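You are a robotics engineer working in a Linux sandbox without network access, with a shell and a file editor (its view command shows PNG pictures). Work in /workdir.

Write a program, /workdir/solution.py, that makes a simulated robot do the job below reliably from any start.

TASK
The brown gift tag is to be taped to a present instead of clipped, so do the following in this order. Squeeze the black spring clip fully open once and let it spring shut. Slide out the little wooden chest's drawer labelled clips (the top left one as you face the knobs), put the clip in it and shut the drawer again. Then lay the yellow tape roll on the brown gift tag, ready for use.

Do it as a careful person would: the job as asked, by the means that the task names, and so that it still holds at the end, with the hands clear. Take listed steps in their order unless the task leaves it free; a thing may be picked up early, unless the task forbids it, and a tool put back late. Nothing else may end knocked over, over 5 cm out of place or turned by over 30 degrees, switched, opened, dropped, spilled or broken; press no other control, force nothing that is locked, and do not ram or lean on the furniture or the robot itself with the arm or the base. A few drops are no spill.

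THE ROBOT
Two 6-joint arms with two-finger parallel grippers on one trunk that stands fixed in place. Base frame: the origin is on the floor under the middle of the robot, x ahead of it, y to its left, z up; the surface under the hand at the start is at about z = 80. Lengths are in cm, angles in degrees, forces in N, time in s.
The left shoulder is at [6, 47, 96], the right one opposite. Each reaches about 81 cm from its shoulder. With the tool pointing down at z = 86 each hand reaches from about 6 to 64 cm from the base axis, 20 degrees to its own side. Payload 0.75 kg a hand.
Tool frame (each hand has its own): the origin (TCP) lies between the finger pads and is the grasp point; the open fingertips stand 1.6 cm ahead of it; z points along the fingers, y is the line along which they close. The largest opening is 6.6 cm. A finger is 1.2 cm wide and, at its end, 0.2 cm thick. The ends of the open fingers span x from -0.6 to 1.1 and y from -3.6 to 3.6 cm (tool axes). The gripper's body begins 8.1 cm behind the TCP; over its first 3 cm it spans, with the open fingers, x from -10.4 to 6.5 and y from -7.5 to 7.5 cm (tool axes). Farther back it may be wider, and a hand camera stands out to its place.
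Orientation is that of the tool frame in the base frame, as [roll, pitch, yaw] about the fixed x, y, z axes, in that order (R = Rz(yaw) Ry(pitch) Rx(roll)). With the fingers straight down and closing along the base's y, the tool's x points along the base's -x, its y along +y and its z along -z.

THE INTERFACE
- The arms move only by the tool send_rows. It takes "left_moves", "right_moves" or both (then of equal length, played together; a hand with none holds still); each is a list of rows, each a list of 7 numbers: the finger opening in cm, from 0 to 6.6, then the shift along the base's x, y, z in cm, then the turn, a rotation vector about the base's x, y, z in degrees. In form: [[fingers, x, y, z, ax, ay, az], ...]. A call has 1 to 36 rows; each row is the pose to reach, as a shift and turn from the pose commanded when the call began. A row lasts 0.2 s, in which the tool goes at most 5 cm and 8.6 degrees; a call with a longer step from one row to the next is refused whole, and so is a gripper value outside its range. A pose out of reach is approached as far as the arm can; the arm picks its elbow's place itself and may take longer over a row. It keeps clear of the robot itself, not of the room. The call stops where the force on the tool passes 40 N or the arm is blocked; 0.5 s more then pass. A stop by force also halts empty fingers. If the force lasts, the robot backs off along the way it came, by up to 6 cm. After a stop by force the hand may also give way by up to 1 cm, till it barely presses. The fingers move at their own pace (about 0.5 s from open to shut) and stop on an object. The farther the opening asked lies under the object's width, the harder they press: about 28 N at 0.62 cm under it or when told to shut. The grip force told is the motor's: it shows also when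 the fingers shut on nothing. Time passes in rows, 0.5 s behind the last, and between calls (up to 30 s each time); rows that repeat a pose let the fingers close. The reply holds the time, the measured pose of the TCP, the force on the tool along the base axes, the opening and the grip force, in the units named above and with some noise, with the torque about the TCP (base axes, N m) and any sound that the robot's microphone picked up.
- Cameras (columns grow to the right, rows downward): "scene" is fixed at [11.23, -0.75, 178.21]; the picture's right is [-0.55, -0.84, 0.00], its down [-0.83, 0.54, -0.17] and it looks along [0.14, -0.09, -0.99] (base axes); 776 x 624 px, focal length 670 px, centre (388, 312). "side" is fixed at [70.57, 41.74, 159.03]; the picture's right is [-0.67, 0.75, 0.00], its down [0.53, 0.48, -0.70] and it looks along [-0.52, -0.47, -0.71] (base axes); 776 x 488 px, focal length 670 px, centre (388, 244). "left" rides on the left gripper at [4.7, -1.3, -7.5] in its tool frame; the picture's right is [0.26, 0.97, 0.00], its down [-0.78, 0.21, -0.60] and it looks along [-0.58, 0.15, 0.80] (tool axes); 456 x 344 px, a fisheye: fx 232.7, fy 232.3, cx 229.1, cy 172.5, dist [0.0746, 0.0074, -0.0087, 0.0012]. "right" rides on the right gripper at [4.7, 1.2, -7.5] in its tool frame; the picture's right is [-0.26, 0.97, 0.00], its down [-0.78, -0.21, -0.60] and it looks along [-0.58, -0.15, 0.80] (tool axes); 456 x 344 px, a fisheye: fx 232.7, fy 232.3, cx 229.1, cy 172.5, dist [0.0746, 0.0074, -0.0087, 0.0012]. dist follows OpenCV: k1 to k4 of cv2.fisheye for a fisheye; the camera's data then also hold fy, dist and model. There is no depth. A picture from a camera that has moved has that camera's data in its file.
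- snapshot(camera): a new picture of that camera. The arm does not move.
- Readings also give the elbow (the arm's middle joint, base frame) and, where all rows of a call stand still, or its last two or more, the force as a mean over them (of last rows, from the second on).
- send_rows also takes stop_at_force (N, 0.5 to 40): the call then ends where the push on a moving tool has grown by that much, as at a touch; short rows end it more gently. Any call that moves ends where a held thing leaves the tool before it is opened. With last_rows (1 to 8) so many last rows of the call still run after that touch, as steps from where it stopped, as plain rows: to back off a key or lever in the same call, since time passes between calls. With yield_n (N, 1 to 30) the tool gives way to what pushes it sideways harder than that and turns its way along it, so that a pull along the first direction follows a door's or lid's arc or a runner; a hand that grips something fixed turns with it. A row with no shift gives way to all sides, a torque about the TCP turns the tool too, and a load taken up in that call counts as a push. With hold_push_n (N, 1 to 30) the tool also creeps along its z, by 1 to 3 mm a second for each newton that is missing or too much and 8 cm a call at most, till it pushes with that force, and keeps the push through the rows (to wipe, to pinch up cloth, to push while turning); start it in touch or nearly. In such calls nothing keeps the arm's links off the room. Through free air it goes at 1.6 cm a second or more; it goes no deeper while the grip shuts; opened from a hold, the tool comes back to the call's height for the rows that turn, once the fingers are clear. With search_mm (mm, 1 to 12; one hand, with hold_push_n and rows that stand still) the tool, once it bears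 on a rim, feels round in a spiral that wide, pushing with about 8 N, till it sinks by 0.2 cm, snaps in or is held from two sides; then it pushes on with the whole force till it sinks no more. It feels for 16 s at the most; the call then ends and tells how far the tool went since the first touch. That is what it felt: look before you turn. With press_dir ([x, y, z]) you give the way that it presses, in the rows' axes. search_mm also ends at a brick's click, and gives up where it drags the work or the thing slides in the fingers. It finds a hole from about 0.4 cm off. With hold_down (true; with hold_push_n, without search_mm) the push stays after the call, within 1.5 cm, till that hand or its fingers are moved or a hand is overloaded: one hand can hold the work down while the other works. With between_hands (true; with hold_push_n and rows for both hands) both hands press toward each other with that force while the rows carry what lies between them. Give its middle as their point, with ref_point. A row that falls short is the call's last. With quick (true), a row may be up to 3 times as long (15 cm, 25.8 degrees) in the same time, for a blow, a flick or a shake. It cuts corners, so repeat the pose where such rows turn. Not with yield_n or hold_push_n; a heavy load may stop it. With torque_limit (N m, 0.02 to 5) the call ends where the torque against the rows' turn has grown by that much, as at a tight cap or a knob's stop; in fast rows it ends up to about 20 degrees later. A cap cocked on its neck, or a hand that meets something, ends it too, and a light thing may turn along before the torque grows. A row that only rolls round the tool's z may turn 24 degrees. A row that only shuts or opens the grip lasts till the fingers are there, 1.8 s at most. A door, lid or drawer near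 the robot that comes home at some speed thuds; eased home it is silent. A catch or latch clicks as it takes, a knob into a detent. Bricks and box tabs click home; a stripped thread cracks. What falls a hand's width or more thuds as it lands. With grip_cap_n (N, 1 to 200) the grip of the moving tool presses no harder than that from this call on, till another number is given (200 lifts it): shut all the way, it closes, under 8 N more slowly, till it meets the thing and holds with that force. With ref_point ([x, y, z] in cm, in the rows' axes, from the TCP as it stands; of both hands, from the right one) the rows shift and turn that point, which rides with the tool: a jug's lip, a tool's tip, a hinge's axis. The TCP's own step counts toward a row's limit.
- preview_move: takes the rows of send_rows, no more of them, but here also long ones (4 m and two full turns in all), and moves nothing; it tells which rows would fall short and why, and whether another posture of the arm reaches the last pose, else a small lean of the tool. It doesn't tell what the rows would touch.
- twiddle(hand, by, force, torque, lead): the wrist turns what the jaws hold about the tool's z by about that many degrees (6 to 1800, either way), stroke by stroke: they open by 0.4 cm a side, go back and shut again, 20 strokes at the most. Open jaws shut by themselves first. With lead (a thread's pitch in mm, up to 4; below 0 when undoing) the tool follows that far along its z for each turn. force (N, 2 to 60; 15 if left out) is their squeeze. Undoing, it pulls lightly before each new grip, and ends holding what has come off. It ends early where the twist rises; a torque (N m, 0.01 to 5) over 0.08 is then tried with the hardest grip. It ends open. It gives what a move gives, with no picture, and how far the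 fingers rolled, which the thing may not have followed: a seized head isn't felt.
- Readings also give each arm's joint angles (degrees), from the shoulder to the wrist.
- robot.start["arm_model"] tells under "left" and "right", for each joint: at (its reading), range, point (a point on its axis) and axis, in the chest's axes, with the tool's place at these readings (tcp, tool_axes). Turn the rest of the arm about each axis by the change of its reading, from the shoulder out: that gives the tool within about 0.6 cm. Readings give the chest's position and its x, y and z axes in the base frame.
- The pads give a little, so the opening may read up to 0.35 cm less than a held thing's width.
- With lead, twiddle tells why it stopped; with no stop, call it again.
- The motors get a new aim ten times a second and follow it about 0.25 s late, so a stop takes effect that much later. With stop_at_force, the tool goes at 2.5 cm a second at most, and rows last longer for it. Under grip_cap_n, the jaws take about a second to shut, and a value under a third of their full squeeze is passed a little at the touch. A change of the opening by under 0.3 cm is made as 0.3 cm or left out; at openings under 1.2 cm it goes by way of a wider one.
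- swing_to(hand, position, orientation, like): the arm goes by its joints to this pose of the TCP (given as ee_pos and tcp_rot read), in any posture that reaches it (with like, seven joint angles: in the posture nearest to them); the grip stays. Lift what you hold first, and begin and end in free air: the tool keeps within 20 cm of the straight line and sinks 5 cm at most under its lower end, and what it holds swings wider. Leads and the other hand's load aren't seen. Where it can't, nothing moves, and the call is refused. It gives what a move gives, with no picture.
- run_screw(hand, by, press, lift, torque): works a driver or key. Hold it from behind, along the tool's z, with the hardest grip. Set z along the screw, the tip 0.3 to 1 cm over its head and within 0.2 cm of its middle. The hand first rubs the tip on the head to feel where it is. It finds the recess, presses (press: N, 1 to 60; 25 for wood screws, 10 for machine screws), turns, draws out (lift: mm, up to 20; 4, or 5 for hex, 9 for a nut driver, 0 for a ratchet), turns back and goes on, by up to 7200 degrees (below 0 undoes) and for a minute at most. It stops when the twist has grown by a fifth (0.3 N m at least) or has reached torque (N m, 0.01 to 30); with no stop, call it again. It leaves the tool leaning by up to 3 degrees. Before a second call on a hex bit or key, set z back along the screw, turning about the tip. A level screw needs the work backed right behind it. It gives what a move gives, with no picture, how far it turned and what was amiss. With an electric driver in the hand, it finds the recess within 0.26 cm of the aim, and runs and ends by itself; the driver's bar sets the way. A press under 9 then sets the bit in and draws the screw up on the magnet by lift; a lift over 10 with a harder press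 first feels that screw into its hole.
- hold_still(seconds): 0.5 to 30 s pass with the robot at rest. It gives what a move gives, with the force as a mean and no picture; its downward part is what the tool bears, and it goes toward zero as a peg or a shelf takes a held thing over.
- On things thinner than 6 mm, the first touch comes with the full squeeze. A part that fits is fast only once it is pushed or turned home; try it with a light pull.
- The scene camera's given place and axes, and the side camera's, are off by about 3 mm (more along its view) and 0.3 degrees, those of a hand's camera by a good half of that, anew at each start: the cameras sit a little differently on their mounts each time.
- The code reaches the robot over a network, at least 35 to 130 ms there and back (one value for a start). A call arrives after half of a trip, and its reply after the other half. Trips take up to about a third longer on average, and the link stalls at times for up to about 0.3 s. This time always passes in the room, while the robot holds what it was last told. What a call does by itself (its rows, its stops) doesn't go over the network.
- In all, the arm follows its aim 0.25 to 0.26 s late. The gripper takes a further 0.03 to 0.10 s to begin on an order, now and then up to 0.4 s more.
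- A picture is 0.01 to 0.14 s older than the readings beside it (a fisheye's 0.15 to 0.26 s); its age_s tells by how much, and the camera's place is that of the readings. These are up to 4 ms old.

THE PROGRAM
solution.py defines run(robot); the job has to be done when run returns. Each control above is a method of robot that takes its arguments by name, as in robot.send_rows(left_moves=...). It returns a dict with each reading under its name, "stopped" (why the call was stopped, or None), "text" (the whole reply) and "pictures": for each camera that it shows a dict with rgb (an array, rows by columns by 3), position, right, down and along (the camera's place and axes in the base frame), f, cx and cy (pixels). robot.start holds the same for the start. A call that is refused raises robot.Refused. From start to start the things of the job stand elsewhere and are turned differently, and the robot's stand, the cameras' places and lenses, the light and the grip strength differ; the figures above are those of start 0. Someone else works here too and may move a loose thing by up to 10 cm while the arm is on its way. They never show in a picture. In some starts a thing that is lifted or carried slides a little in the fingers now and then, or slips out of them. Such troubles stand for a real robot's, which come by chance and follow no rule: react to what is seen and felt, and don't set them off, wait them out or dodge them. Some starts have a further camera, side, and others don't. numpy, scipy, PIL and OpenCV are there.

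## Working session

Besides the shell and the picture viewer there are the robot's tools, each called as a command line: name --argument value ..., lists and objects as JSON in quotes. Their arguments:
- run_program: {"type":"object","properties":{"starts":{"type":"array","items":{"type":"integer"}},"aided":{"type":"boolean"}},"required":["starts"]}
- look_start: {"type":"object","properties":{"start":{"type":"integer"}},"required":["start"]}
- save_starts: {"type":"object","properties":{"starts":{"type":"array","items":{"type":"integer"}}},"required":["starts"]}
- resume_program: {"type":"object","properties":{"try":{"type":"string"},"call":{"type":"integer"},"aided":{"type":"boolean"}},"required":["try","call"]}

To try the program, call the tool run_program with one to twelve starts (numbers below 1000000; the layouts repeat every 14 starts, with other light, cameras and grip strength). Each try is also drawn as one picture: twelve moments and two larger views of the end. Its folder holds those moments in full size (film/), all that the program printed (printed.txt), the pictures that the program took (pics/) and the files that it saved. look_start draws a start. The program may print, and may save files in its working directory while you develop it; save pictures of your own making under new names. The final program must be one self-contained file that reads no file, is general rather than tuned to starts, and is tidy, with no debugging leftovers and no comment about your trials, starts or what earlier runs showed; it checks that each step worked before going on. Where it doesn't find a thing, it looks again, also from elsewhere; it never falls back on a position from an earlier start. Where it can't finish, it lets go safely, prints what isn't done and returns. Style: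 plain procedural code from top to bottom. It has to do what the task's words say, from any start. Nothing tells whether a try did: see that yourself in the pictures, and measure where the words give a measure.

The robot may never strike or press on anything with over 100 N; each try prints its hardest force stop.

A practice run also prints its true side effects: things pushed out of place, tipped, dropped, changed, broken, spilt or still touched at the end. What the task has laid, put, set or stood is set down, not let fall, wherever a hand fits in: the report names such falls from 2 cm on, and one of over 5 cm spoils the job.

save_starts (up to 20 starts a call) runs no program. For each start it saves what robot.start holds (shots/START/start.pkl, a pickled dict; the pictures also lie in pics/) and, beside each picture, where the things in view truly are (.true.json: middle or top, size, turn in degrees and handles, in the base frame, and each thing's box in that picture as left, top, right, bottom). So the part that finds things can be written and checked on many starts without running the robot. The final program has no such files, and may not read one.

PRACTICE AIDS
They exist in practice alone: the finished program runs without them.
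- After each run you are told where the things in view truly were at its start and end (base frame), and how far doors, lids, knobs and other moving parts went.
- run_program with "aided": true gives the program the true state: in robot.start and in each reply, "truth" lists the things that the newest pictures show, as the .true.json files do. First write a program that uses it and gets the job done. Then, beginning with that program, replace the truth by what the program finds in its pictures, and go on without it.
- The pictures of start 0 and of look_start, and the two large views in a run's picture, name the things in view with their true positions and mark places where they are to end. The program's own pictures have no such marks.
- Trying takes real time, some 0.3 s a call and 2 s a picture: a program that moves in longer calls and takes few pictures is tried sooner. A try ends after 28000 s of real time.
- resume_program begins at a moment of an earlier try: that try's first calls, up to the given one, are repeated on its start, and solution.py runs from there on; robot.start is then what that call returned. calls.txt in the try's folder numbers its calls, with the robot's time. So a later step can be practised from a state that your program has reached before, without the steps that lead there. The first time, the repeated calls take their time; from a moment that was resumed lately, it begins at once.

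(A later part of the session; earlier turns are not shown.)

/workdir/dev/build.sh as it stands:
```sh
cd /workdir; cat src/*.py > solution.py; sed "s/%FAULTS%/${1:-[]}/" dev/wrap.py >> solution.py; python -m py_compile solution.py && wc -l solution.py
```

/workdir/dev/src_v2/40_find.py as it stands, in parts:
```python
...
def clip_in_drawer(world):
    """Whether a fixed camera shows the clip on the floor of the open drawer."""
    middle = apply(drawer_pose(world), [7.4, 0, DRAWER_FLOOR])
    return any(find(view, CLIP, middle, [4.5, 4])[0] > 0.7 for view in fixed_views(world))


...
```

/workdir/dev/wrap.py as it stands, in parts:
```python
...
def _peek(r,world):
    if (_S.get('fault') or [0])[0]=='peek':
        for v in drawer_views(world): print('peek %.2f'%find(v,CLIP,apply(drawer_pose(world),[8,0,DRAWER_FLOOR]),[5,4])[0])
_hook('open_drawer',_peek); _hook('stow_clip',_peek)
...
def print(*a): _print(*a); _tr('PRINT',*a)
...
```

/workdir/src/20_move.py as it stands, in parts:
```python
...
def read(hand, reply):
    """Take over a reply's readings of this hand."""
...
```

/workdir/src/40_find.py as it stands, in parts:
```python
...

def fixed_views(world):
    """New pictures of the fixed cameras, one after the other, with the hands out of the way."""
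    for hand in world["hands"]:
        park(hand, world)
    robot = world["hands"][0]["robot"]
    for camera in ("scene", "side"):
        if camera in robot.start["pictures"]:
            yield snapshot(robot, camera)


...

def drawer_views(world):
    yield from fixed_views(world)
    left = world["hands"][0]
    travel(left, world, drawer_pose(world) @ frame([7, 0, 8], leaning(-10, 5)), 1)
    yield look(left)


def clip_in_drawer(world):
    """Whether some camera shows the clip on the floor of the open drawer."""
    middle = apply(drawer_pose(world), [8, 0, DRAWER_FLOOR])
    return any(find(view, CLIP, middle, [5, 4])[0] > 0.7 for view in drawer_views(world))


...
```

```bash
cd /workdir && python - <<'E'
import re
p='src/40_find.py'; s=open(p).read()
a=s.index('def drawer_views(world):'); b=s.index('def clip_in_drawer(world):')
s=s[:a]+s[b:]
s=s.replace('''"""Whether some camera shows the clip on the floor of the open drawer."""''','''"""Whether a fixed camera shows the clip on the floor of the open drawer."""''')
s=s.replace('for view in drawer_views(world))','for view in fixed_views(world))')
open(p,'w').write(s)
p='dev/wrap.py'; s=open(p).read()
s=s.replace('drawer_views','fixed_views')
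open(p,'w').write(s)
E
sh dev/build.sh; cat dev/sum.sh; awk 'length>120{print FILENAME": "FNR": "length}' src/*.py
python - <<'E'
import ast,re,collections
s=''.join(open('/workdir/src/'+f).read() for f in sorted(__import__('os').listdir('/workdir/src')) if f.endswith('.py'))
t=ast.parse(s)
names=collections.Counter(n.id for n in ast.walk(t) if isinstance(n,ast.Name) and isinstance(n.ctx,ast.Load))
for n in t.body:
    if isinstance(n,(ast.FunctionDef,ast.ClassDef)) and not names[n.name]: print('unused',n.name)
    if isinstance(n,ast.Assign):
        for m in ast.walk(n):
            if isinstance(m,ast.Name) and isinstance(m.ctx,ast.Store) and not names[m.id]: print('unused',m.id)
    if isinstance(n,(ast.Import,ast.ImportFrom)):
        for a in n.names:
            if not names[a.asname or a.name]: print('unused import',a.name)
for f in t.body:
    if isinstance(f,ast.FunctionDef):
        loads={n.id for n in ast.walk(f) if isinstance(n,ast.Name) and isinstance(n.ctx,ast.Load)}
        for n in ast.walk(f):
            if isinstance(n,ast.Name) and isinstance(n.ctx,ast.Store) and n.id not in loads and n.id!='_': print('unused local',f.name,n.id)
            if isinstance(n,ast.arg) and n.arg not in loads: print('unused arg',f.name,n.arg)
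E
```

```text
1215 solution.py
# short summary of runs
for d in "$@"; do echo "== $d"; cut -c1-170 $d/trace.txt | sed 's/  */ /g' | grep -E "in drawer|STOPPED|move lower left to \[[45]|fit [a-z_]* [a-z]* 0\.[0-7]|PRINT|calls 4" | grep -v "other 0\.[67]" | cut -c1-140 | head -${N:-12}; done
unused run
```

run_program --starts '[100,101,102,103,104,105,106]'

```text
start 100: the program ran to its end; ended at 275 s after 152 calls; force stops 0; side effects: none; picture: runs/020_start100/film.png
truly, at the start (base frame, cm): spring clip jaw middle [34.1, 21.0, 81.2], turned to -0.0 degrees (shut 0.0, open 28.0); clips drawer middle [61.6, 5.8, 90.9], slid to 0.0 (shut 0.0, open 10.5); spring clip middle [34.1, 21.0, 80.6], turned -90.0 degrees; yellow paper tape roll middle [30.8, -15.2, 80.7], turned 39.0 degrees; kraft gift tag middle [34.0, 21.0, 80.0], turned -90.0 degrees; wiping cloth middle [39.3, -32.7, 80.3], its own corners [[28.6, -23.0, 80.4], [29.4, -42.7, 80.3], [49.3, -42.0, 80.3], [48.5, -22.3, 80.4]], 100% lying open; scrap dish middle [57.5, 18.5, 81.5], turned -90.0 degrees
truly, at the end (base frame, cm): spring clip jaw middle [67.1, 5.1, 90.2], turned to -0.0 degrees (shut 0.0, open 28.0); clips drawer middle [61.6, 5.8, 90.9], slid to -0.0 (shut 0.0, open 10.5); spring clip middle [67.1, 5.1, 89.6], turned -83.0 degrees; yellow paper tape roll middle [33.9, 21.0, 80.8], turned 58.0 degrees; kraft gift tag middle [34.0, 21.0, 80.0], turned -90.0 degrees; wiping cloth middle [39.3, -32.7, 80.3], its own corners [[28.6, -23.0, 80.4], [29.4, -42.7, 80.3], [49.3, -42.0, 80.3], [48.5, -22.3, 80.4]], 100% lying open
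truly, parts that move: spring clip jaw turns from 0 (shut) to 28 (open) degrees: -0 at the start, -0 to 28 on the way, -0 at the end; clips drawer slides from 0 (shut) to 105 (open) mm: 0 at the start, 0 to 104.1 on the way, -0 at the end; tweezers leg turns from 0 (shut) to 4 (open) degrees: -0 at the start, -0 to -0 on the way, -0 at the end; buttons drawer slides from 0 (shut) to 105 (open) mm: 0 at the start, 0 to 0 on the way, 0 at the end; thread drawer slides from 0 (shut) to 105 (open) mm: 0 at the start, 0 to 0 on the way, 0 at the end; magnets drawer slides from 0 (shut) to 105 (open) mm: 0 at the start, 0 to 0 on the way, 0 at the end; blocks drawer slides from 0 (shut) to 105 (open) mm: 0 at the start, 0 to 0 on the way, 0 at the end; masks drawer slides from 0 (shut) to 105 (open) mm: 0 at the start, 0 to 0 on the way, -0 at the end
The job is done.
cpu 20 s, 153 calls

start 101: the program ran to its end; ended at 260 s after 150 calls; force stops 0; side effects: none; picture: runs/020_start101/film.png
truly, at the start (base frame, cm): spring clip jaw middle [29.1, 21.0, 81.2], turned to -0.0 degrees (shut 0.0, open 28.0); clips drawer middle [56.6, 5.8, 90.9], slid to 0.0 (shut 0.0, open 10.5); spring clip middle [29.1, 21.0, 80.6], turned -90.0 degrees; inside of the clips drawer top [58.6, 5.8, 89.1], turned -90.0 degrees; yellow paper tape roll middle [43.8, -16.1, 80.7], turned 48.0 degrees; kraft gift tag middle [29.0, 21.0, 80.0], turned -90.0 degrees; buttons drawer middle [56.6, -5.0, 90.9], slid to 0.0 (shut 0.0, open 10.5); thread drawer middle [56.6, -15.8, 90.9], slid to 0.0 (shut 0.0, open 10.5); scrap dish middle [52.5, 18.5, 81.5], turned -90.0 degrees; little drawer chest middle [59.0, -5.0, 88.2], turned -90.0 degrees; magnets drawer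 middle [56.6, -5.0, 83.0], slid to 0.0 (shut 0.0, open 10.5); masks drawer middle [56.6, -15.8, 83.0], slid to 0.0 (shut 0.0, open 10.5); wiping cloth middle [34.3, -32.7, 80.3], its own corners [[23.6, -23.0, 80.4], [24.4, -42.8, 80.3], [44.3, -42.0, 80.3], [43.5, -22.3, 80.4]], 100% lying open; blocks drawer middle [56.6, 5.8, 83.0], slid to 0.0 (shut 0.0, open 10.5)
truly, at the end (base frame, cm): spring clip jaw middle [57.2, 5.0, 90.2], turned to -0.0 degrees (shut 0.0, open 28.0); clips drawer middle [56.5, 5.7, 90.9], slid to -0.0 (shut 0.0, open 10.5); spring clip middle [57.2, 5.0, 89.6], turned -104.0 degrees; yellow paper tape roll middle [28.9, 21.1, 80.8], turned 48.0 degrees; kraft gift tag middle [29.0, 21.0, 80.0], turned -90.0 degrees; wiping cloth middle [34.3, -32.7, 80.3], its own corners [[23.6, -23.0, 80.4], [24.4, -42.8, 80.3], [44.3, -42.0, 80.3], [43.5, -22.3, 80.4]], 100% lying open; big acorn mask middle [52.2, 52.5, 80.2], turned -80.0 degrees; slim acorn mask middle [54.7, 51.8, 80.2], turned -80.0 degrees; round acorn mask middle [55.9, 50.1, 80.2], turned -80.0 degrees; bent tweezers middle [57.7, 33.3, 81.0], turned 7.0 degrees; tweezers leg middle [57.3, 33.9, 80.7], turned to -0.0 degrees (shut 0.0, open 4.0); beech leaf mask middle [58.4, 48.2, 80.2], turned -80.0 degrees; leaf card middle [58.0, 51.1, 80.2], turned -80.0 degrees; thread drawer middle [56.6, -15.8, 90.9], slid to 0.0 (shut 0.0, open 10.5); birch leaf mask middle [59.0, 52.2, 80.2], turned -80.0 degrees; scrap dish middle [52.5, 18.5, 81.5], turned -90.0 degrees
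truly, parts that move: spring clip jaw turns from 0 (shut) to 28 (open) degrees: -0 at the start, -0 to 28 on the way, -0 at the end; clips drawer slides from 0 (shut) to 105 (open) mm: 0 at the start, 0 to 102.2 on the way, -0 at the end; buttons drawer slides from 0 (shut) to 105 (open) mm: 0 at the start, 0 to 0 on the way, 0 at the end; thread drawer slides from 0 (shut) to 105 (open) mm: 0 at the start, 0 to 0 on the way, 0 at the end; magnets drawer slides from 0 (shut) to 105 (open) mm: 0 at the start, 0 to 0 on the way, 0 at the end; masks drawer slides from 0 (shut) to 105 (open) mm: 0 at the start, 0 to 0 on the way, 0 at the end; blocks drawer slides from 0 (shut) to 105 (open) mm: 0 at the start, 0 to 0 on the way, 0 at the end; tweezers leg turns from 0 (shut) to 4 (open) degrees: -0 at the start, -0 to -0 on the way, -0 at the end
The job is done.
cpu 20 s, 151 calls

start 102: the program ran to its end; ended at 235 s after 135 calls; force stops 0; side effects: none; picture: runs/020_start102/film.png
truly, at the start (base frame, cm): spring clip jaw middle [29.1, 21.0, 81.2], turned to -0.0 degrees (shut 0.0, open 28.0); clips drawer middle [56.6, 5.8, 90.9], slid to 0.0 (shut 0.0, open 10.5); spring clip middle [29.1, 21.0, 80.6], turned -90.0 degrees; yellow paper tape roll middle [35.0, -2.4, 80.7], turned 61.0 degrees; kraft gift tag middle [29.0, 21.0, 80.0], turned -90.0 degrees; wiping cloth middle [34.3, -32.7, 80.3], its own corners [[23.6, -23.0, 80.4], [24.4, -42.7, 80.3], [44.3, -42.0, 80.3], [43.5, -22.3, 80.4]], 100% lying open; scrap dish middle [52.5, 18.5, 81.5], turned -90.0 degrees; bent tweezers middle [57.7, 33.3, 81.0], turned 7.0 degrees; tweezers leg middle [57.3, 33.9, 80.7], turned to -0.0 degrees (shut 0.0, open 4.0)
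truly, at the end (base frame, cm): spring clip jaw middle [57.5, 6.0, 90.2], turned to -0.0 degrees (shut 0.0, open 28.0); clips drawer middle [56.6, 5.8, 90.9], slid to 0.0 (shut 0.0, open 10.5); spring clip middle [57.5, 6.0, 89.6], turned -75.0 degrees; yellow paper tape roll middle [28.9, 20.9, 80.8], turned 71.0 degrees; kraft gift tag middle [29.0, 21.0, 80.0], turned -90.0 degrees; wiping cloth middle [34.3, -32.7, 80.3], its own corners [[23.6, -23.0, 80.4], [24.4, -42.7, 80.3], [44.3, -42.0, 80.3], [43.5, -22.3, 80.4]], 100% lying open; big acorn mask middle [52.2, 52.5, 80.2], turned -80.0 degrees; round acorn mask middle [55.9, 50.1, 80.2], turned -80.0 degrees; bent tweezers middle [57.7, 33.3, 81.0], turned 7.0 degrees; tweezers leg middle [57.3, 33.9, 80.7], turned to -0.0 degrees (shut 0.0, open 4.0); beech leaf mask middle [58.4, 48.2, 80.2], turned -80.0 degrees; leaf card middle [58.0, 51.1, 80.2], turned -80.0 degrees; birch leaf mask middle [59.0, 52.2, 80.2], turned -80.0 degrees; scrap dish middle [52.5, 18.5, 81.5], turned -90.0 degrees; thread drawer middle [56.5, -15.7, 90.9], slid to 0.0 (shut 0.0, open 10.5); maple leaf mask middle [62.6, 49.8, 80.2], turned -80.0 degrees
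truly, parts that move: spring clip jaw turns from 0 (shut) to 28 (open) degrees: -0 at the start, -0 to 28 on the way, -0 at the end; clips drawer slides from 0 (shut) to 105 (open) mm: 0 at the start, 0 to 105 on the way, 0 at the end; tweezers leg turns from 0 (shut) to 4 (open) degrees: -0 at the start, -0 to -0 on the way, -0 at the end; buttons drawer slides from 0 (shut) to 105 (open) mm: 0 at the start, 0 to 0 on the way, 0 at the end; thread drawer slides from 0 (shut) to 105 (open) mm: 0 at the start, 0 to 0 on the way, 0 at the end; magnets drawer slides from 0 (shut) to 105 (open) mm: 0 at the start, 0 to 0 on the way, 0 at the end; blocks drawer slides from 0 (shut) to 105 (open) mm: 0 at the start, 0 to 0 on the way, 0 at the end; masks drawer slides from 0 (shut) to 105 (open) mm: 0 at the start, 0 to 0.1 on the way, 0.1 at the end
The job is done.
cpu 18 s, 136 calls

start 103: the program ran to its end; ended at 240 s after 134 calls; force stops 0; side effects: none; picture: runs/020_start103/film.png
truly, at the start (base frame, cm): spring clip jaw middle [34.1, 21.0, 81.2], turned to -0.0 degrees (shut 0.0, open 28.0); clips drawer middle [61.6, 5.8, 90.9], slid to 0.0 (shut 0.0, open 10.5); spring clip middle [34.1, 21.0, 80.6], turned -90.0 degrees; yellow paper tape roll middle [37.3, -8.2, 80.7], turned -109.0 degrees; kraft gift tag middle [34.0, 21.0, 80.0], turned -90.0 degrees; wiping cloth middle [39.3, -32.7, 80.3], its own corners [[28.6, -23.0, 80.4], [29.4, -42.7, 80.3], [49.3, -42.0, 80.3], [48.5, -22.3, 80.4]], 100% lying open; scrap dish middle [57.5, 18.5, 81.5], turned -90.0 degrees
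truly, at the end (base frame, cm): spring clip jaw middle [62.4, 4.5, 90.2], turned to -0.0 degrees (shut 0.0, open 28.0); clips drawer middle [61.5, 5.8, 90.9], slid to -0.0 (shut 0.0, open 10.5); spring clip middle [62.4, 4.5, 89.6], turned -105.0 degrees; yellow paper tape roll middle [33.8, 21.0, 80.8], turned -69.0 degrees; kraft gift tag middle [34.0, 21.0, 80.0], turned -90.0 degrees; wiping cloth middle [39.3, -32.7, 80.3], its own corners [[28.6, -23.0, 80.4], [29.4, -42.7, 80.3], [49.3, -42.0, 80.3], [48.5, -22.3, 80.4]], 100% lying open; big acorn mask middle [57.2, 52.5, 80.2], turned -80.0 degrees; round acorn mask middle [60.9, 50.1, 80.2], turned -80.0 degrees; bent tweezers middle [62.7, 33.3, 81.0], turned 7.0 degrees; tweezers leg middle [62.3, 33.9, 80.7], turned to -0.0 degrees (shut 0.0, open 4.0)
truly, parts that move: spring clip jaw turns from 0 (shut) to 28 (open) degrees: -0 at the start, -0 to 28 on the way, -0 at the end; clips drawer slides from 0 (shut) to 105 (open) mm: 0 at the start, 0 to 105 on the way, -0 at the end; tweezers leg turns from 0 (shut) to 4 (open) degrees: -0 at the start, -0 to -0 on the way, -0 at the end; buttons drawer slides from 0 (shut) to 105 (open) mm: 0 at the start, 0 to 0 on the way, 0 at the end; thread drawer slides from 0 (shut) to 105 (open) mm: 0 at the start, 0 to 0 on the way, 0 at the end; magnets drawer slides from 0 (shut) to 105 (open) mm: 0 at the start, 0 to 0 on the way, 0 at the end; blocks drawer slides from 0 (shut) to 105 (open) mm: 0 at the start, 0 to 0 on the way, 0 at the end; masks drawer slides from 0 (shut) to 105 (open) mm: 0 at the start, 0 to 0 on the way, 0 at the end
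The job is done.
cpu 18 s, 135 calls

start 104: the program ran to its end; ended at 295 s after 161 calls; force stops 0; side effects: none; picture: runs/020_start104/film.png
truly, at the start (base frame, cm): spring clip jaw middle [34.1, 16.0, 81.2], turned to -0.0 degrees (shut 0.0, open 28.0); clips drawer middle [61.6, 0.8, 90.9], slid to 0.0 (shut 0.0, open 10.5); spring clip middle [34.1, 16.0, 80.6], turned -90.0 degrees; yellow paper tape roll middle [29.1, -11.6, 80.7], turned -164.0 degrees; kraft gift tag middle [34.0, 16.0, 80.0], turned -90.0 degrees; buttons drawer middle [61.6, -10.0, 90.9], slid to 0.0 (shut 0.0, open 10.5); thread drawer middle [61.6, -20.8, 90.9], slid to 0.0 (shut 0.0, open 10.5); scrap dish middle [57.5, 13.5, 81.5], turned -90.0 degrees
truly, at the end (base frame, cm): spring clip jaw middle [62.1, -1.0, 90.2], turned to -0.0 degrees (shut 0.0, open 28.0); clips drawer middle [61.6, 0.7, 90.9], slid to -0.0 (shut 0.0, open 10.5); spring clip middle [62.1, -1.0, 89.6], turned -88.0 degrees; yellow paper tape roll middle [33.8, 16.0, 80.8], turned -148.0 degrees; kraft gift tag middle [34.0, 15.8, 80.0], turned -90.0 degrees; wiping cloth middle [39.3, -37.7, 80.3], its own corners [[28.6, -28.0, 80.4], [29.4, -47.8, 80.3], [49.3, -47.0, 80.3], [48.5, -27.3, 80.4]], 100% lying open; big acorn mask middle [57.2, 47.5, 80.2], turned -80.0 degrees; thread drawer middle [61.6, -20.8, 90.9], slid to 0.0 (shut 0.0, open 10.5); leaf card middle [63.0, 46.1, 80.2], turned -80.0 degrees
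truly, parts that move: spring clip jaw turns from 0 (shut) to 28 (open) degrees: -0 at the start, -0 to 28 on the way, -0 at the end; clips drawer slides from 0 (shut) to 105 (open) mm: 0 at the start, 0 to 99.7 on the way, -0 at the end; buttons drawer slides from 0 (shut) to 105 (open) mm: 0 at the start, 0 to 0 on the way, 0 at the end; thread drawer slides from 0 (shut) to 105 (open) mm: 0 at the start, 0 to 0 on the way, 0 at the end; blocks drawer slides from 0 (shut) to 105 (open) mm: 0 at the start, 0 to 0 on the way, 0 at the end; magnets drawer slides from 0 (shut) to 105 (open) mm: 0 at the start, 0 to 0 on the way, 0 at the end; masks drawer slides from 0 (shut) to 105 (open) mm: 0 at the start, 0 to 0 on the way, 0 at the end; tweezers leg turns from 0 (shut) to 4 (open) degrees: -0 at the start, -0 to -0 on the way, -0 at the end
While laying the tape on the tag: the left hand cannot get at the tape.
The job is done.
cpu 24 s, 162 calls

start 105: the program ran to its end; ended at 251 s after 141 calls; force stops 0; side effects: none; picture: runs/020_start105/film.png
truly, at the start (base frame, cm): spring clip jaw middle [29.1, 26.0, 81.2], turned to -0.0 degrees (shut 0.0, open 28.0); clips drawer middle [56.6, 10.8, 90.9], slid to 0.0 (shut 0.0, open 10.5); spring clip middle [29.1, 26.0, 80.6], turned -90.0 degrees; yellow paper tape roll middle [43.9, -2.6, 80.7], turned 106.0 degrees; kraft gift tag middle [29.0, 26.0, 80.0], turned -90.0 degrees; scrap dish middle [52.5, 23.5, 81.5], turned -90.0 degrees; bent tweezers middle [57.7, 38.3, 81.0], turned 7.0 degrees; tweezers leg middle [57.3, 38.9, 80.7], turned to -0.0 degrees (shut 0.0, open 4.0); wiping cloth middle [34.3, -27.7, 80.3], its own corners [[23.6, -18.0, 80.4], [24.4, -37.7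, 80.3], [44.3, -37.0, 80.3], [43.5, -17.3, 80.4]], 100% lying open; woodgrain stamp middle [62.0, 33.2, 80.4], turned -87.0 degrees; beech leaf mask middle [58.4, 53.2, 80.2], turned -80.0 degrees
truly, at the end (base frame, cm): spring clip jaw middle [57.3, 11.3, 90.2], turned to -0.0 degrees (shut 0.0, open 28.0); clips drawer middle [56.6, 10.7, 90.9], slid to -0.0 (shut 0.0, open 10.5); yellow paper tape roll middle [28.8, 26.3, 80.8], turned 116.0 degrees; kraft gift tag middle [29.0, 26.0, 80.0], turned -90.0 degrees; wiping cloth middle [34.3, -27.7, 80.3], its own corners [[23.6, -18.0, 80.4], [24.4, -37.7, 80.3], [44.3, -37.0, 80.3], [43.5, -17.3, 80.4]], 100% lying open; big acorn mask middle [52.2, 57.5, 80.2], turned -80.0 degrees; bent tweezers middle [57.7, 38.3, 81.0], turned 7.0 degrees; tweezers leg middle [57.3, 38.9, 80.7], turned to -0.0 degrees (shut 0.0, open 4.0); slim acorn mask middle [54.7, 56.8, 80.2], turned -80.0 degrees; scrap dish middle [52.5, 23.5, 81.5], turned -90.0 degrees; round acorn mask middle [55.9, 55.1, 80.2], turned -80.0 degrees; beech leaf mask middle [58.4, 53.2, 80.2], turned -80.0 degrees; leaf card middle [58.0, 56.1, 80.2], turned -80.0 degrees; birch leaf mask middle [59.0, 57.2, 80.2], turned -80.0 degrees; woodgrain stamp middle [62.0, 33.2, 80.4], turned -87.0 degrees
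truly, parts that move: spring clip jaw turns from 0 (shut) to 28 (open) degrees: -0 at the start, -0 to 28 on the way, -0 at the end; clips drawer slides from 0 (shut) to 105 (open) mm: 0 at the start, 0 to 102.4 on the way, -0 at the end; tweezers leg turns from 0 (shut) to 4 (open) degrees: -0 at the start, -0 to -0 on the way, -0 at the end; buttons drawer slides from 0 (shut) to 105 (open) mm: 0 at the start, 0 to 0 on the way, 0 at the end; thread drawer slides from 0 (shut) to 105 (open) mm: 0 at the start, 0 to 0.1 on the way, 0.1 at the end; magnets drawer slides from 0 (shut) to 105 (open) mm: 0 at the start, 0 to 0 on the way, 0 at the end; masks drawer slides from 0 (shut) to 105 (open) mm: 0 at the start, 0 to 0.1 on the way, 0.1 at the end; blocks drawer slides from 0 (shut) to 105 (open) mm: 0 at the start, 0 to 0 on the way, 0 at the end
The job is done.
cpu 17 s, 142 calls

start 106: the program ran to its end; ended at 231 s after 129 calls; force stops 0; side effects: none; picture: runs/020_start106/film.png
truly, at the start (base frame, cm): spring clip jaw middle [29.1, 26.0, 81.2], turned to -0.0 degrees (shut 0.0, open 28.0); clips drawer middle [56.6, 10.8, 90.9], slid to 0.0 (shut 0.0, open 10.5); spring clip middle [29.1, 26.0, 80.6], turned -90.0 degrees; yellow paper tape roll middle [37.2, -5.9, 80.7], turned -154.0 degrees; kraft gift tag middle [29.0, 26.0, 80.0], turned -90.0 degrees; scrap dish middle [52.5, 23.5, 81.5], turned -90.0 degrees; wiping cloth middle [34.3, -27.7, 80.3], its own corners [[23.6, -18.0, 80.4], [24.4, -37.7, 80.3], [44.3, -37.0, 80.3], [43.5, -17.3, 80.4]], 100% lying open; bent tweezers middle [57.7, 38.3, 81.0], turned 7.0 degrees; tweezers leg middle [57.3, 38.9, 80.7], turned to -0.0 degrees (shut 0.0,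 open 4.0); blocks drawer middle [56.6, 10.8, 83.0], slid to 0.0 (shut 0.0, open 10.5)
truly, at the end (base frame, cm): spring clip jaw middle [57.2, 9.9, 90.2], turned to -0.0 degrees (shut 0.0, open 28.0); clips drawer middle [56.5, 10.7, 90.9], slid to -0.0 (shut 0.0, open 10.5); yellow paper tape roll middle [29.0, 26.2, 80.8], turned -143.0 degrees; kraft gift tag middle [29.0, 26.0, 80.0], turned -90.0 degrees; wiping cloth middle [34.3, -27.7, 80.3], its own corners [[23.6, -18.0, 80.4], [24.4, -37.7, 80.3], [44.3, -37.0, 80.3], [43.5, -17.3, 80.4]], 100% lying open; bent tweezers middle [57.7, 38.3, 81.0], turned 7.0 degrees; tweezers leg middle [57.3, 38.9, 80.7], turned to -0.0 degrees (shut 0.0, open 4.0); scrap dish middle [52.5, 23.5, 81.5], turned -90.0 degrees; beech leaf mask middle [58.4, 53.2, 80.2], turned -80.0 degrees; leaf card middle [58.0, 56.1, 80.2], turned -80.0 degrees; woodgrain stamp middle [62.0, 33.2, 80.4], turned -87.0 degrees; birch leaf mask middle [59.0, 57.2, 80.2], turned -80.0 degrees
truly, parts that move: spring clip jaw turns from 0 (shut) to 28 (open) degrees: -0 at the start, -0 to 28 on the way, -0 at the end; clips drawer slides from 0 (shut) to 105 (open) mm: 0 at the start, 0 to 101.3 on the way, -0 at the end; tweezers leg turns from 0 (shut) to 4 (open) degrees: -0 at the start, -0 to -0 on the way, -0 at the end; blocks drawer slides from 0 (shut) to 105 (open) mm: 0 at the start, 0 to 0.1 on the way, 0.1 at the end; buttons drawer slides from 0 (shut) to 105 (open) mm: 0 at the start, 0 to 0 on the way, 0 at the end; thread drawer slides from 0 (shut) to 105 (open) mm: 0 at the start, 0 to 0 on the way, 0 at the end; magnets drawer slides from 0 (shut) to 105 (open) mm: 0 at the start, 0 to 0 on the way, 0 at the end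; masks drawer slides from 0 (shut) to 105 (open) mm: 0 at the start, 0 to 0 on the way, 0 at the end
The job is done.
cpu 18 s, 130 calls
```

run_program --starts '[107,108,109,110,111,112,113]'

```text
start 107: the program ran to its end; ended at 231 s after 131 calls; force stops 0; side effects: none; picture: runs/021_start107/film.png
truly, at the start (base frame, cm): spring clip jaw middle [34.1, 26.0, 81.2], turned to -0.0 degrees (shut 0.0, open 28.0); clips drawer middle [61.6, 10.8, 90.9], slid to 0.0 (shut 0.0, open 10.5); spring clip middle [34.1, 26.0, 80.6], turned -90.0 degrees; yellow paper tape roll middle [43.3, -0.3, 80.7], turned -104.0 degrees; kraft gift tag middle [34.0, 26.0, 80.0], turned -90.0 degrees; wiping cloth middle [39.3, -27.7, 80.3], its own corners [[28.6, -18.0, 80.4], [29.4, -37.7, 80.3], [49.3, -37.0, 80.3], [48.5, -17.3, 80.4]], 100% lying open; scrap dish middle [57.5, 23.5, 81.5], turned -90.0 degrees
truly, at the end (base frame, cm): spring clip jaw middle [62.2, 10.0, 90.2], turned to -0.0 degrees (shut 0.0, open 28.0); clips drawer middle [61.6, 10.7, 90.9], slid to -0.0 (shut 0.0, open 10.5); spring clip middle [62.2, 10.0, 89.6], turned -105.0 degrees; yellow paper tape roll middle [33.9, 26.3, 80.8], turned -94.0 degrees; kraft gift tag middle [33.9, 26.1, 80.0], turned -90.0 degrees; wiping cloth middle [39.3, -27.7, 80.3], its own corners [[28.6, -18.0, 80.4], [29.4, -37.7, 80.3], [49.3, -37.0, 80.3], [48.5, -17.3, 80.4]], 100% lying open; big acorn mask middle [57.2, 57.5, 80.2], turned -80.0 degrees; bent tweezers middle [62.7, 38.3, 81.0], turned 7.0 degrees; scrap dish middle [57.5, 23.5, 81.5], turned -90.0 degrees; tweezers leg middle [62.3, 38.9, 80.7], turned to -0.0 degrees (shut 0.0, open 4.0); slim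 acorn mask middle [59.7, 56.8, 80.2], turned -80.0 degrees
truly, parts that move: spring clip jaw turns from 0 (shut) to 28 (open) degrees: -0 at the start, -0 to 28 on the way, -0 at the end; clips drawer slides from 0 (shut) to 105 (open) mm: 0 at the start, 0 to 101 on the way, -0 at the end; tweezers leg turns from 0 (shut) to 4 (open) degrees: -0 at the start, -0 to -0 on the way, -0 at the end; buttons drawer slides from 0 (shut) to 105 (open) mm: 0 at the start, 0 to 0.1 on the way, 0.1 at the end; thread drawer slides from 0 (shut) to 105 (open) mm: 0 at the start, 0 to 0.1 on the way, 0.1 at the end; magnets drawer slides from 0 (shut) to 105 (open) mm: 0 at the start, 0 to 0.1 on the way, 0.1 at the end; masks drawer slides from 0 (shut) to 105 (open) mm: 0 at the start, 0 to 0.1 on the way, 0.1 at the end; blocks drawer slides from 0 (shut) to 105 (open) mm: 0 at the start, 0 to 0.1 on the way, 0.1 at the end
The job is done.
cpu 20 s, 132 calls

start 108: the program ran to its end; ended at 263 s after 149 calls; force stops 0; side effects: none; picture: runs/021_start108/film.png
truly, at the start (base frame, cm): spring clip jaw middle [29.1, 21.0, 81.2], turned to -0.0 degrees (shut 0.0, open 28.0); clips drawer middle [56.6, 5.8, 90.9], slid to 0.0 (shut 0.0, open 10.5); spring clip middle [29.1, 21.0, 80.6], turned -90.0 degrees; yellow paper tape roll middle [44.4, -9.5, 80.7], turned 138.0 degrees; kraft gift tag middle [29.0, 21.0, 80.0], turned -90.0 degrees; buttons drawer middle [56.6, -5.0, 90.9], slid to 0.0 (shut 0.0, open 10.5); thread drawer middle [56.6, -15.8, 90.9], slid to 0.0 (shut 0.0, open 10.5); scrap dish middle [52.5, 18.5, 81.5], turned -90.0 degrees; little drawer chest middle [59.0, -5.0, 88.2], turned -90.0 degrees; blocks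 drawer middle [56.6, 5.8, 83.0], slid to 0.0 (shut 0.0, open 10.5); magnets drawer middle [56.6, -5.0, 83.0], slid to 0.0 (shut 0.0, open 10.5); wiping cloth middle [34.3, -32.7, 80.3], its own corners [[23.6, -23.0, 80.4], [24.4, -42.8, 80.3], [44.3, -42.0, 80.3], [43.5, -22.3, 80.4]], 100% lying open; masks drawer middle [56.6, -15.8, 83.0], slid to 0.0 (shut 0.0, open 10.5)
truly, at the end (base frame, cm): spring clip jaw middle [57.0, 5.1, 90.2], turned to -0.0 degrees (shut 0.0, open 28.0); clips drawer middle [56.5, 5.7, 90.9], slid to -0.0 (shut 0.0, open 10.5); spring clip middle [57.0, 5.1, 89.6], turned -105.0 degrees; yellow paper tape roll middle [29.1, 20.9, 80.8], turned 139.0 degrees; kraft gift tag middle [29.0, 21.0, 80.0], turned -90.0 degrees; wiping cloth middle [34.3, -32.7, 80.3], its own corners [[23.6, -23.0, 80.4], [24.4, -42.8, 80.3], [44.3, -42.0, 80.3], [43.5, -22.3, 80.4]], 100% lying open; big acorn mask middle [52.2, 52.5, 80.2], turned -80.0 degrees; bent tweezers middle [57.7, 33.3, 81.0], turned 7.0 degrees; tweezers leg middle [57.3, 33.9, 80.7], turned to -0.0 degrees (shut 0.0, open 4.0); beech leaf mask middle [58.4, 48.2, 80.2], turned -80.0 degrees; leaf card middle [58.0, 51.1, 80.2], turned -80.0 degrees; birch leaf mask middle [59.0, 52.2, 80.2], turned -80.0 degrees; thread drawer middle [56.6, -15.9, 90.9], slid to 0.0 (shut 0.0, open 10.5); scrap dish middle [52.5, 18.5, 81.5], turned -90.0 degrees; maple leaf mask middle [62.6, 49.8, 80.2], turned -80.0 degrees
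truly, parts that move: spring clip jaw turns from 0 (shut) to 28 (open) degrees: -0 at the start, -0 to 28 on the way, -0 at the end; clips drawer slides from 0 (shut) to 105 (open) mm: 0 at the start, 0 to 100.7 on the way, -0 at the end; buttons drawer slides from 0 (shut) to 105 (open) mm: 0 at the start, 0 to 0 on the way, 0 at the end; thread drawer slides from 0 (shut) to 105 (open) mm: 0 at the start, 0 to 0 on the way, 0 at the end; blocks drawer slides from 0 (shut) to 105 (open) mm: 0 at the start, 0 to 0 on the way, 0 at the end; magnets drawer slides from 0 (shut) to 105 (open) mm: 0 at the start, 0 to 0 on the way, 0 at the end; masks drawer slides from 0 (shut) to 105 (open) mm: 0 at the start, 0 to 0 on the way, 0 at the end; tweezers leg turns from 0 (shut) to 4 (open) degrees: -0 at the start, -0 to -0 on the way, -0 at the end
The job is done.
cpu 21 s, 150 calls

start 109: the program ran to its end; ended at 343 s after 178 calls; force stops 0; side effects: none; picture: runs/021_start109/film.png
truly, at the start (base frame, cm): spring clip jaw middle [29.1, 16.0, 81.2], turned to -0.0 degrees (shut 0.0, open 28.0); clips drawer middle [56.6, 0.8, 90.9], slid to 0.0 (shut 0.0, open 10.5); spring clip middle [29.1, 16.0, 80.6], turned -90.0 degrees; yellow paper tape roll middle [23.8, -6.9, 80.7], turned 12.0 degrees; kraft gift tag middle [29.0, 16.0, 80.0], turned -90.0 degrees; buttons drawer middle [56.6, -10.0, 90.9], slid to 0.0 (shut 0.0, open 10.5); thread drawer middle [56.6, -20.8, 90.9], slid to 0.0 (shut 0.0, open 10.5); little drawer chest middle [59.0, -10.0, 88.2], turned -90.0 degrees; magnets drawer middle [56.6, -10.0, 83.0], slid to 0.0 (shut 0.0, open 10.5); scrap dish middle [52.5, 13.5, 81.5], turned -90.0 degrees; blocks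 drawer middle [56.6, 0.8, 83.0], slid to 0.0 (shut 0.0, open 10.5); masks drawer middle [56.6, -20.8, 83.0], slid to 0.0 (shut 0.0, open 10.5)
truly, at the end (base frame, cm): spring clip jaw middle [57.4, -0.4, 90.2], turned to -0.0 degrees (shut 0.0, open 28.0); clips drawer middle [56.6, 0.7, 90.9], slid to -0.0 (shut 0.0, open 10.5); spring clip middle [57.4, -0.4, 89.6], turned -75.0 degrees; yellow paper tape roll middle [28.6, 16.2, 80.8], turned 23.0 degrees; kraft gift tag middle [28.9, 16.1, 80.0], turned -90.0 degrees; wiping cloth middle [34.3, -37.7, 80.3], its own corners [[23.6, -28.0, 80.4], [24.4, -47.7, 80.3], [44.3, -47.0, 80.3], [43.5, -27.3, 80.4]], 100% lying open; thread drawer middle [56.6, -20.8, 90.9], slid to 0.0 (shut 0.0, open 10.5); leaf card middle [58.0, 46.1, 80.2], turned -80.0 degrees; bent tweezers middle [57.7, 28.3, 81.0], turned 7.0 degrees; tweezers leg middle [57.3, 28.9, 80.7], turned to -0.0 degrees (shut 0.0, open 4.0); masks drawer middle [56.6, -20.8, 83.0], slid to 0.0 (shut 0.0, open 10.5)
truly, parts that move: spring clip jaw turns from 0 (shut) to 28 (open) degrees: -0 at the start, -0 to 28 on the way, -0 at the end; clips drawer slides from 0 (shut) to 105 (open) mm: 0 at the start, 0 to 101.5 on the way, -0 at the end; buttons drawer slides from 0 (shut) to 105 (open) mm: 0 at the start, 0 to 0 on the way, 0 at the end; thread drawer slides from 0 (shut) to 105 (open) mm: 0 at the start, 0 to 0 on the way, 0 at the end; magnets drawer slides from 0 (shut) to 105 (open) mm: 0 at the start, 0 to 0 on the way, 0 at the end; blocks drawer slides from 0 (shut) to 105 (open) mm: 0 at the start, 0 to 0 on the way, 0 at the end; masks drawer slides from 0 (shut) to 105 (open) mm: 0 at the start, 0 to 0 on the way, 0 at the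 end; tweezers leg turns from 0 (shut) to 4 (open) degrees: -0 at the start, -0 to -0 on the way, -0 at the end
While putting the clip into the drawer: the left hand has no clear way.
While putting the clip into the drawer: the left hand has no clear way.
The job is done.
cpu 36 s, 179 calls

start 110: the program ran to its end; ended at 287 s after 158 calls; force stops 0; side effects: none; picture: runs/021_start110/film.png
truly, at the start (base frame, cm): spring clip jaw middle [34.1, 21.0, 81.2], turned to -0.0 degrees (shut 0.0, open 28.0); clips drawer middle [61.6, 5.8, 90.9], slid to 0.0 (shut 0.0, open 10.5); spring clip middle [34.1, 21.0, 80.6], turned -90.0 degrees; yellow paper tape roll middle [38.9, -12.7, 80.7], turned 113.0 degrees; kraft gift tag middle [34.0, 21.0, 80.0], turned -90.0 degrees; buttons drawer middle [61.6, -5.0, 90.9], slid to 0.0 (shut 0.0, open 10.5); thread drawer middle [61.6, -15.8, 90.9], slid to 0.0 (shut 0.0, open 10.5); scrap dish middle [57.5, 18.5, 81.5], turned -90.0 degrees; wiping cloth middle [39.3, -32.7, 80.3], its own corners [[28.6, -23.0, 80.4], [29.4, -42.7, 80.3], [49.3, -42.0, 80.3], [48.5, -22.3, 80.4]], 100% lying open
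truly, at the end (base frame, cm): spring clip jaw middle [62.3, 5.8, 90.2], turned to -0.0 degrees (shut 0.0, open 28.0); clips drawer middle [61.5, 5.7, 90.9], slid to -0.0 (shut 0.0, open 10.5); spring clip middle [62.3, 5.8, 89.6], turned -90.0 degrees; yellow paper tape roll middle [33.7, 21.7, 80.8], turned 134.0 degrees; kraft gift tag middle [33.9, 21.7, 80.0], turned -90.0 degrees; wiping cloth middle [39.3, -32.7, 80.3], its own corners [[28.6, -23.0, 80.4], [29.4, -42.7, 80.3], [49.3, -42.0, 80.3], [48.5, -22.3, 80.4]], 100% lying open; big acorn mask middle [57.2, 52.5, 80.2], turned -80.0 degrees; slim acorn mask middle [59.7, 51.8, 80.2], turned -80.0 degrees; round acorn mask middle [60.9, 50.1, 80.2], turned -80.0 degrees; bent tweezers middle [62.7, 33.3, 81.0], turned 7.0 degrees; tweezers leg middle [62.3, 33.9, 80.7], turned to -0.0 degrees (shut 0.0, open 4.0)
truly, parts that move: spring clip jaw turns from 0 (shut) to 28 (open) degrees: -0 at the start, -0 to 28 on the way, -0 at the end; clips drawer slides from 0 (shut) to 105 (open) mm: 0 at the start, 0 to 101 on the way, -0 at the end; buttons drawer slides from 0 (shut) to 105 (open) mm: 0 at the start, 0 to 0 on the way, 0 at the end; thread drawer slides from 0 (shut) to 105 (open) mm: 0 at the start, 0 to 0 on the way, 0 at the end; tweezers leg turns from 0 (shut) to 4 (open) degrees: -0 at the start, -0 to -0 on the way, -0 at the end; magnets drawer slides from 0 (shut) to 105 (open) mm: 0 at the start, 0 to 0 on the way, 0 at the end; blocks drawer slides from 0 (shut) to 105 (open) mm: 0 at the start, 0 to 0.1 on the way, 0.1 at the end; masks drawer slides from 0 (shut) to 105 (open) mm: 0 at the start, 0 to 0 on the way, 0 at the end
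The job is done.
cpu 21 s, 159 calls

start 111: the program ran to its end; ended at 535 s after 288 calls; force stops 0; side effects: none; picture: runs/021_start111/film.png
truly, at the start (base frame, cm): spring clip jaw middle [34.1, 21.0, 81.2], turned to -0.0 degrees (shut 0.0, open 28.0); clips drawer middle [61.6, 5.8, 90.9], slid to 0.0 (shut 0.0, open 10.5); spring clip middle [34.1, 21.0, 80.6], turned -90.0 degrees; yellow paper tape roll middle [50.0, -5.9, 80.7], turned 120.0 degrees; kraft gift tag middle [34.0, 21.0, 80.0], turned -90.0 degrees; wiping cloth middle [39.3, -32.7, 80.3], its own corners [[28.6, -23.0, 80.4], [29.4, -42.7, 80.3], [49.3, -42.0, 80.3], [48.5, -22.3, 80.4]], 100% lying open
truly, at the end (base frame, cm): spring clip jaw middle [61.7, 4.8, 90.2], turned to -0.0 degrees (shut 0.0, open 28.0); clips drawer middle [61.4, 5.8, 90.9], slid to 0.12 (shut 0.0, open 10.5); spring clip middle [61.7, 4.8, 89.6], turned -105.0 degrees; yellow paper tape roll middle [33.8, 21.3, 80.8], turned 119.0 degrees; kraft gift tag middle [33.9, 21.2, 80.0], turned -90.0 degrees; wiping cloth middle [39.3, -32.7, 80.3], its own corners [[28.6, -23.0, 80.4], [29.4, -42.7, 80.3], [49.3, -42.0, 80.3], [48.5, -22.3, 80.4]], 100% lying open; big acorn mask middle [57.2, 52.5, 80.2], turned -80.0 degrees; slim acorn mask middle [59.7, 51.8, 80.2], turned -80.0 degrees; round acorn mask middle [60.9, 50.1, 80.2], turned -80.0 degrees; bent tweezers middle [62.7, 33.3, 81.0], turned 7.0 degrees
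truly, parts that move: spring clip jaw turns from 0 (shut) to 28 (open) degrees: -0 at the start, -0 to 28 on the way, -0 at the end; clips drawer slides from 0 (shut) to 105 (open) mm: 0 at the start, 0 to 101.4 on the way, 1.2 at the end; buttons drawer slides from 0 (shut) to 105 (open) mm: 0 at the start, 0 to 0 on the way, 0 at the end; thread drawer slides from 0 (shut) to 105 (open) mm: 0 at the start, 0 to 0 on the way, 0 at the end; magnets drawer slides from 0 (shut) to 105 (open) mm: 0 at the start, 0 to 0 on the way, 0 at the end; masks drawer slides from 0 (shut) to 105 (open) mm: 0 at the start, 0 to 0 on the way, 0 at the end; blocks drawer slides from 0 (shut) to 105 (open) mm: 0 at the start, 0 to 0 on the way, 0 at the end; tweezers leg turns from 0 (shut) to 4 (open) degrees: -0 at the start, -0 to -0 on the way, -0 at the end
While putting the clip into the drawer: the left hand has no clear way.
While putting the clip into the drawer: the left hand has no clear way.
While putting the clip into the drawer: the left hand has no clear way.
The job is done.
cpu 52 s, 289 calls

start 112: the program ran to its end; ended at 274 s after 154 calls; force stops 0; side effects: none; picture: runs/021_start112/film.png
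truly, at the start (base frame, cm): spring clip jaw middle [29.1, 16.0, 81.2], turned to -0.0 degrees (shut 0.0, open 28.0); clips drawer middle [56.6, 0.8, 90.9], slid to 0.0 (shut 0.0, open 10.5); spring clip middle [29.1, 16.0, 80.6], turned -90.0 degrees; yellow paper tape roll middle [27.0, -18.5, 80.7], turned -54.0 degrees; kraft gift tag middle [29.0, 16.0, 80.0], turned -90.0 degrees; buttons drawer middle [56.6, -10.0, 90.9], slid to 0.0 (shut 0.0, open 10.5); scrap dish middle [52.5, 13.5, 81.5], turned -90.0 degrees; thread drawer middle [56.6, -20.8, 90.9], slid to 0.0 (shut 0.0, open 10.5); little drawer chest middle [59.0, -10.0, 88.2], turned -90.0 degrees; bent tweezers middle [57.7, 28.3, 81.0], turned 7.0 degrees; blocks drawer middle [56.6, 0.8, 83.0], slid to 0.0 (shut 0.0, open 10.5); magnets drawer middle [56.6, -10.0, 83.0], slid to 0.0 (shut 0.0, open 10.5); wiping cloth middle [34.3, -37.7, 80.3], its own corners [[23.6, -28.0, 80.4], [24.4, -47.8, 80.3], [44.3, -47.0, 80.3], [43.5, -27.3, 80.4]], 100% lying open; tweezers leg middle [57.3, 28.9, 80.7], turned to -0.0 degrees (shut 0.0, open 4.0); masks drawer middle [56.6, -20.8, 83.0], slid to 0.0 (shut 0.0, open 10.5)
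truly, at the end (base frame, cm): spring clip jaw middle [57.3, -0.7, 90.2], turned to -0.0 degrees (shut 0.0, open 28.0); clips drawer middle [56.5, 0.7, 90.9], slid to -0.0 (shut 0.0, open 10.5); spring clip middle [57.3, -0.7, 89.6], turned -106.0 degrees; yellow paper tape roll middle [28.8, 16.4, 80.8], turned -54.0 degrees; kraft gift tag middle [29.0, 16.2, 80.0], turned -90.0 degrees; wiping cloth middle [34.3, -37.7, 80.3], its own corners [[23.6, -28.0, 80.4], [24.4, -47.8, 80.3], [44.3, -47.0, 80.3], [43.5, -27.3, 80.4]], 100% lying open; big acorn mask middle [52.2, 47.5, 80.2], turned -80.0 degrees; slim acorn mask middle [54.7, 46.8, 80.2], turned -80.0 degrees; round acorn mask middle [55.9, 45.1, 80.2], turned -80.0 degrees; leaf card middle [58.0, 46.1, 80.2], turned -80.0 degrees; beech leaf mask middle [58.4, 43.2, 80.2], turned -80.0 degrees; thread drawer middle [56.6, -20.9, 90.9], slid to 0.01 (shut 0.0, open 10.5); bent tweezers middle [57.7, 28.3, 81.0], turned 7.0 degrees; tweezers leg middle [57.3, 28.9, 80.7], turned to -0.0 degrees (shut 0.0, open 4.0)
truly, parts that move: spring clip jaw turns from 0 (shut) to 28 (open) degrees: -0 at the start, -0 to 28 on the way, -0 at the end; clips drawer slides from 0 (shut) to 105 (open) mm: 0 at the start, 0 to 102.5 on the way, -0 at the end; buttons drawer slides from 0 (shut) to 105 (open) mm: 0 at the start, 0 to 0 on the way, 0 at the end; thread drawer slides from 0 (shut) to 105 (open) mm: 0 at the start, 0 to 0.1 on the way, 0.1 at the end; blocks drawer slides from 0 (shut) to 105 (open) mm: 0 at the start, 0 to 0 on the way, 0 at the end; magnets drawer slides from 0 (shut) to 105 (open) mm: 0 at the start, 0 to 0 on the way, 0 at the end; tweezers leg turns from 0 (shut) to 4 (open) degrees: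 -0 at the start, -0 to -0 on the way, -0 at the end; masks drawer slides from 0 (shut) to 105 (open) mm: 0 at the start, 0 to 0 on the way, 0 at the end
The job is done.
cpu 21 s, 155 calls

start 113: the program ran to its end; ended at 244 s after 143 calls; force stops 0; side effects: none; picture: runs/021_start113/film.png
truly, at the start (base frame, cm): spring clip jaw middle [29.1, 21.0, 81.2], turned to -0.0 degrees (shut 0.0, open 28.0); clips drawer middle [56.6, 5.8, 90.9], slid to 0.0 (shut 0.0, open 10.5); spring clip middle [29.1, 21.0, 80.6], turned -90.0 degrees; yellow paper tape roll middle [28.4, 1.0, 80.7], turned -114.0 degrees; kraft gift tag middle [29.0, 21.0, 80.0], turned -90.0 degrees; wiping cloth middle [34.3, -32.7, 80.3], its own corners [[23.6, -23.0, 80.4], [24.4, -42.7, 80.3], [44.3, -42.0, 80.3], [43.5, -22.3, 80.4]], 100% lying open; scrap dish middle [52.5, 18.5, 81.5], turned -90.0 degrees
truly, at the end (base frame, cm): spring clip jaw middle [60.1, 4.9, 90.2], turned to -0.0 degrees (shut 0.0, open 28.0); clips drawer middle [56.5, 5.7, 90.9], slid to -0.0 (shut 0.0, open 10.5); yellow paper tape roll middle [28.8, 20.9, 80.8], turned -99.0 degrees; kraft gift tag middle [29.0, 21.0, 80.0], turned -90.0 degrees; wiping cloth middle [34.3, -32.7, 80.3], its own corners [[23.6, -23.0, 80.4], [24.4, -42.7, 80.3], [44.3, -42.0, 80.3], [43.5, -22.3, 80.4]], 100% lying open; big acorn mask middle [52.2, 52.5, 80.2], turned -80.0 degrees; slim acorn mask middle [54.7, 51.8, 80.2], turned -80.0 degrees; round acorn mask middle [55.9, 50.1, 80.2], turned -80.0 degrees; bent tweezers middle [57.7, 33.3, 81.0], turned 7.0 degrees; tweezers leg middle [57.3, 33.9, 80.7], turned to -0.0 degrees (shut 0.0, open 4.0); beech leaf mask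 middle [58.4, 48.2, 80.2], turned -80.0 degrees; leaf card middle [58.0, 51.1, 80.2], turned -80.0 degrees; birch leaf mask middle [59.0, 52.2, 80.2], turned -80.0 degrees; thread drawer middle [56.6, -15.8, 90.9], slid to 0.0 (shut 0.0, open 10.5); scrap dish middle [52.5, 18.5, 81.5], turned -90.0 degrees
truly, parts that move: spring clip jaw turns from 0 (shut) to 28 (open) degrees: -0 at the start, -0 to 28 on the way, -0 at the end; clips drawer slides from 0 (shut) to 105 (open) mm: 0 at the start, 0 to 103.3 on the way, -0 at the end; tweezers leg turns from 0 (shut) to 4 (open) degrees: -0 at the start, -0 to -0 on the way, -0 at the end; buttons drawer slides from 0 (shut) to 105 (open) mm: 0 at the start, 0 to 0 on the way, 0 at the end; thread drawer slides from 0 (shut) to 105 (open) mm: 0 at the start, 0 to 0 on the way, 0 at the end; magnets drawer slides from 0 (shut) to 105 (open) mm: 0 at the start, 0 to 0 on the way, 0 at the end; masks drawer slides from 0 (shut) to 105 (open) mm: 0 at the start, 0 to 0 on the way, 0 at the end; blocks drawer slides from 0 (shut) to 105 (open) mm: 0 at the start, 0 to 0.1 on the way, 0.1 at the end
The job is done.
cpu 20 s, 144 calls
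```

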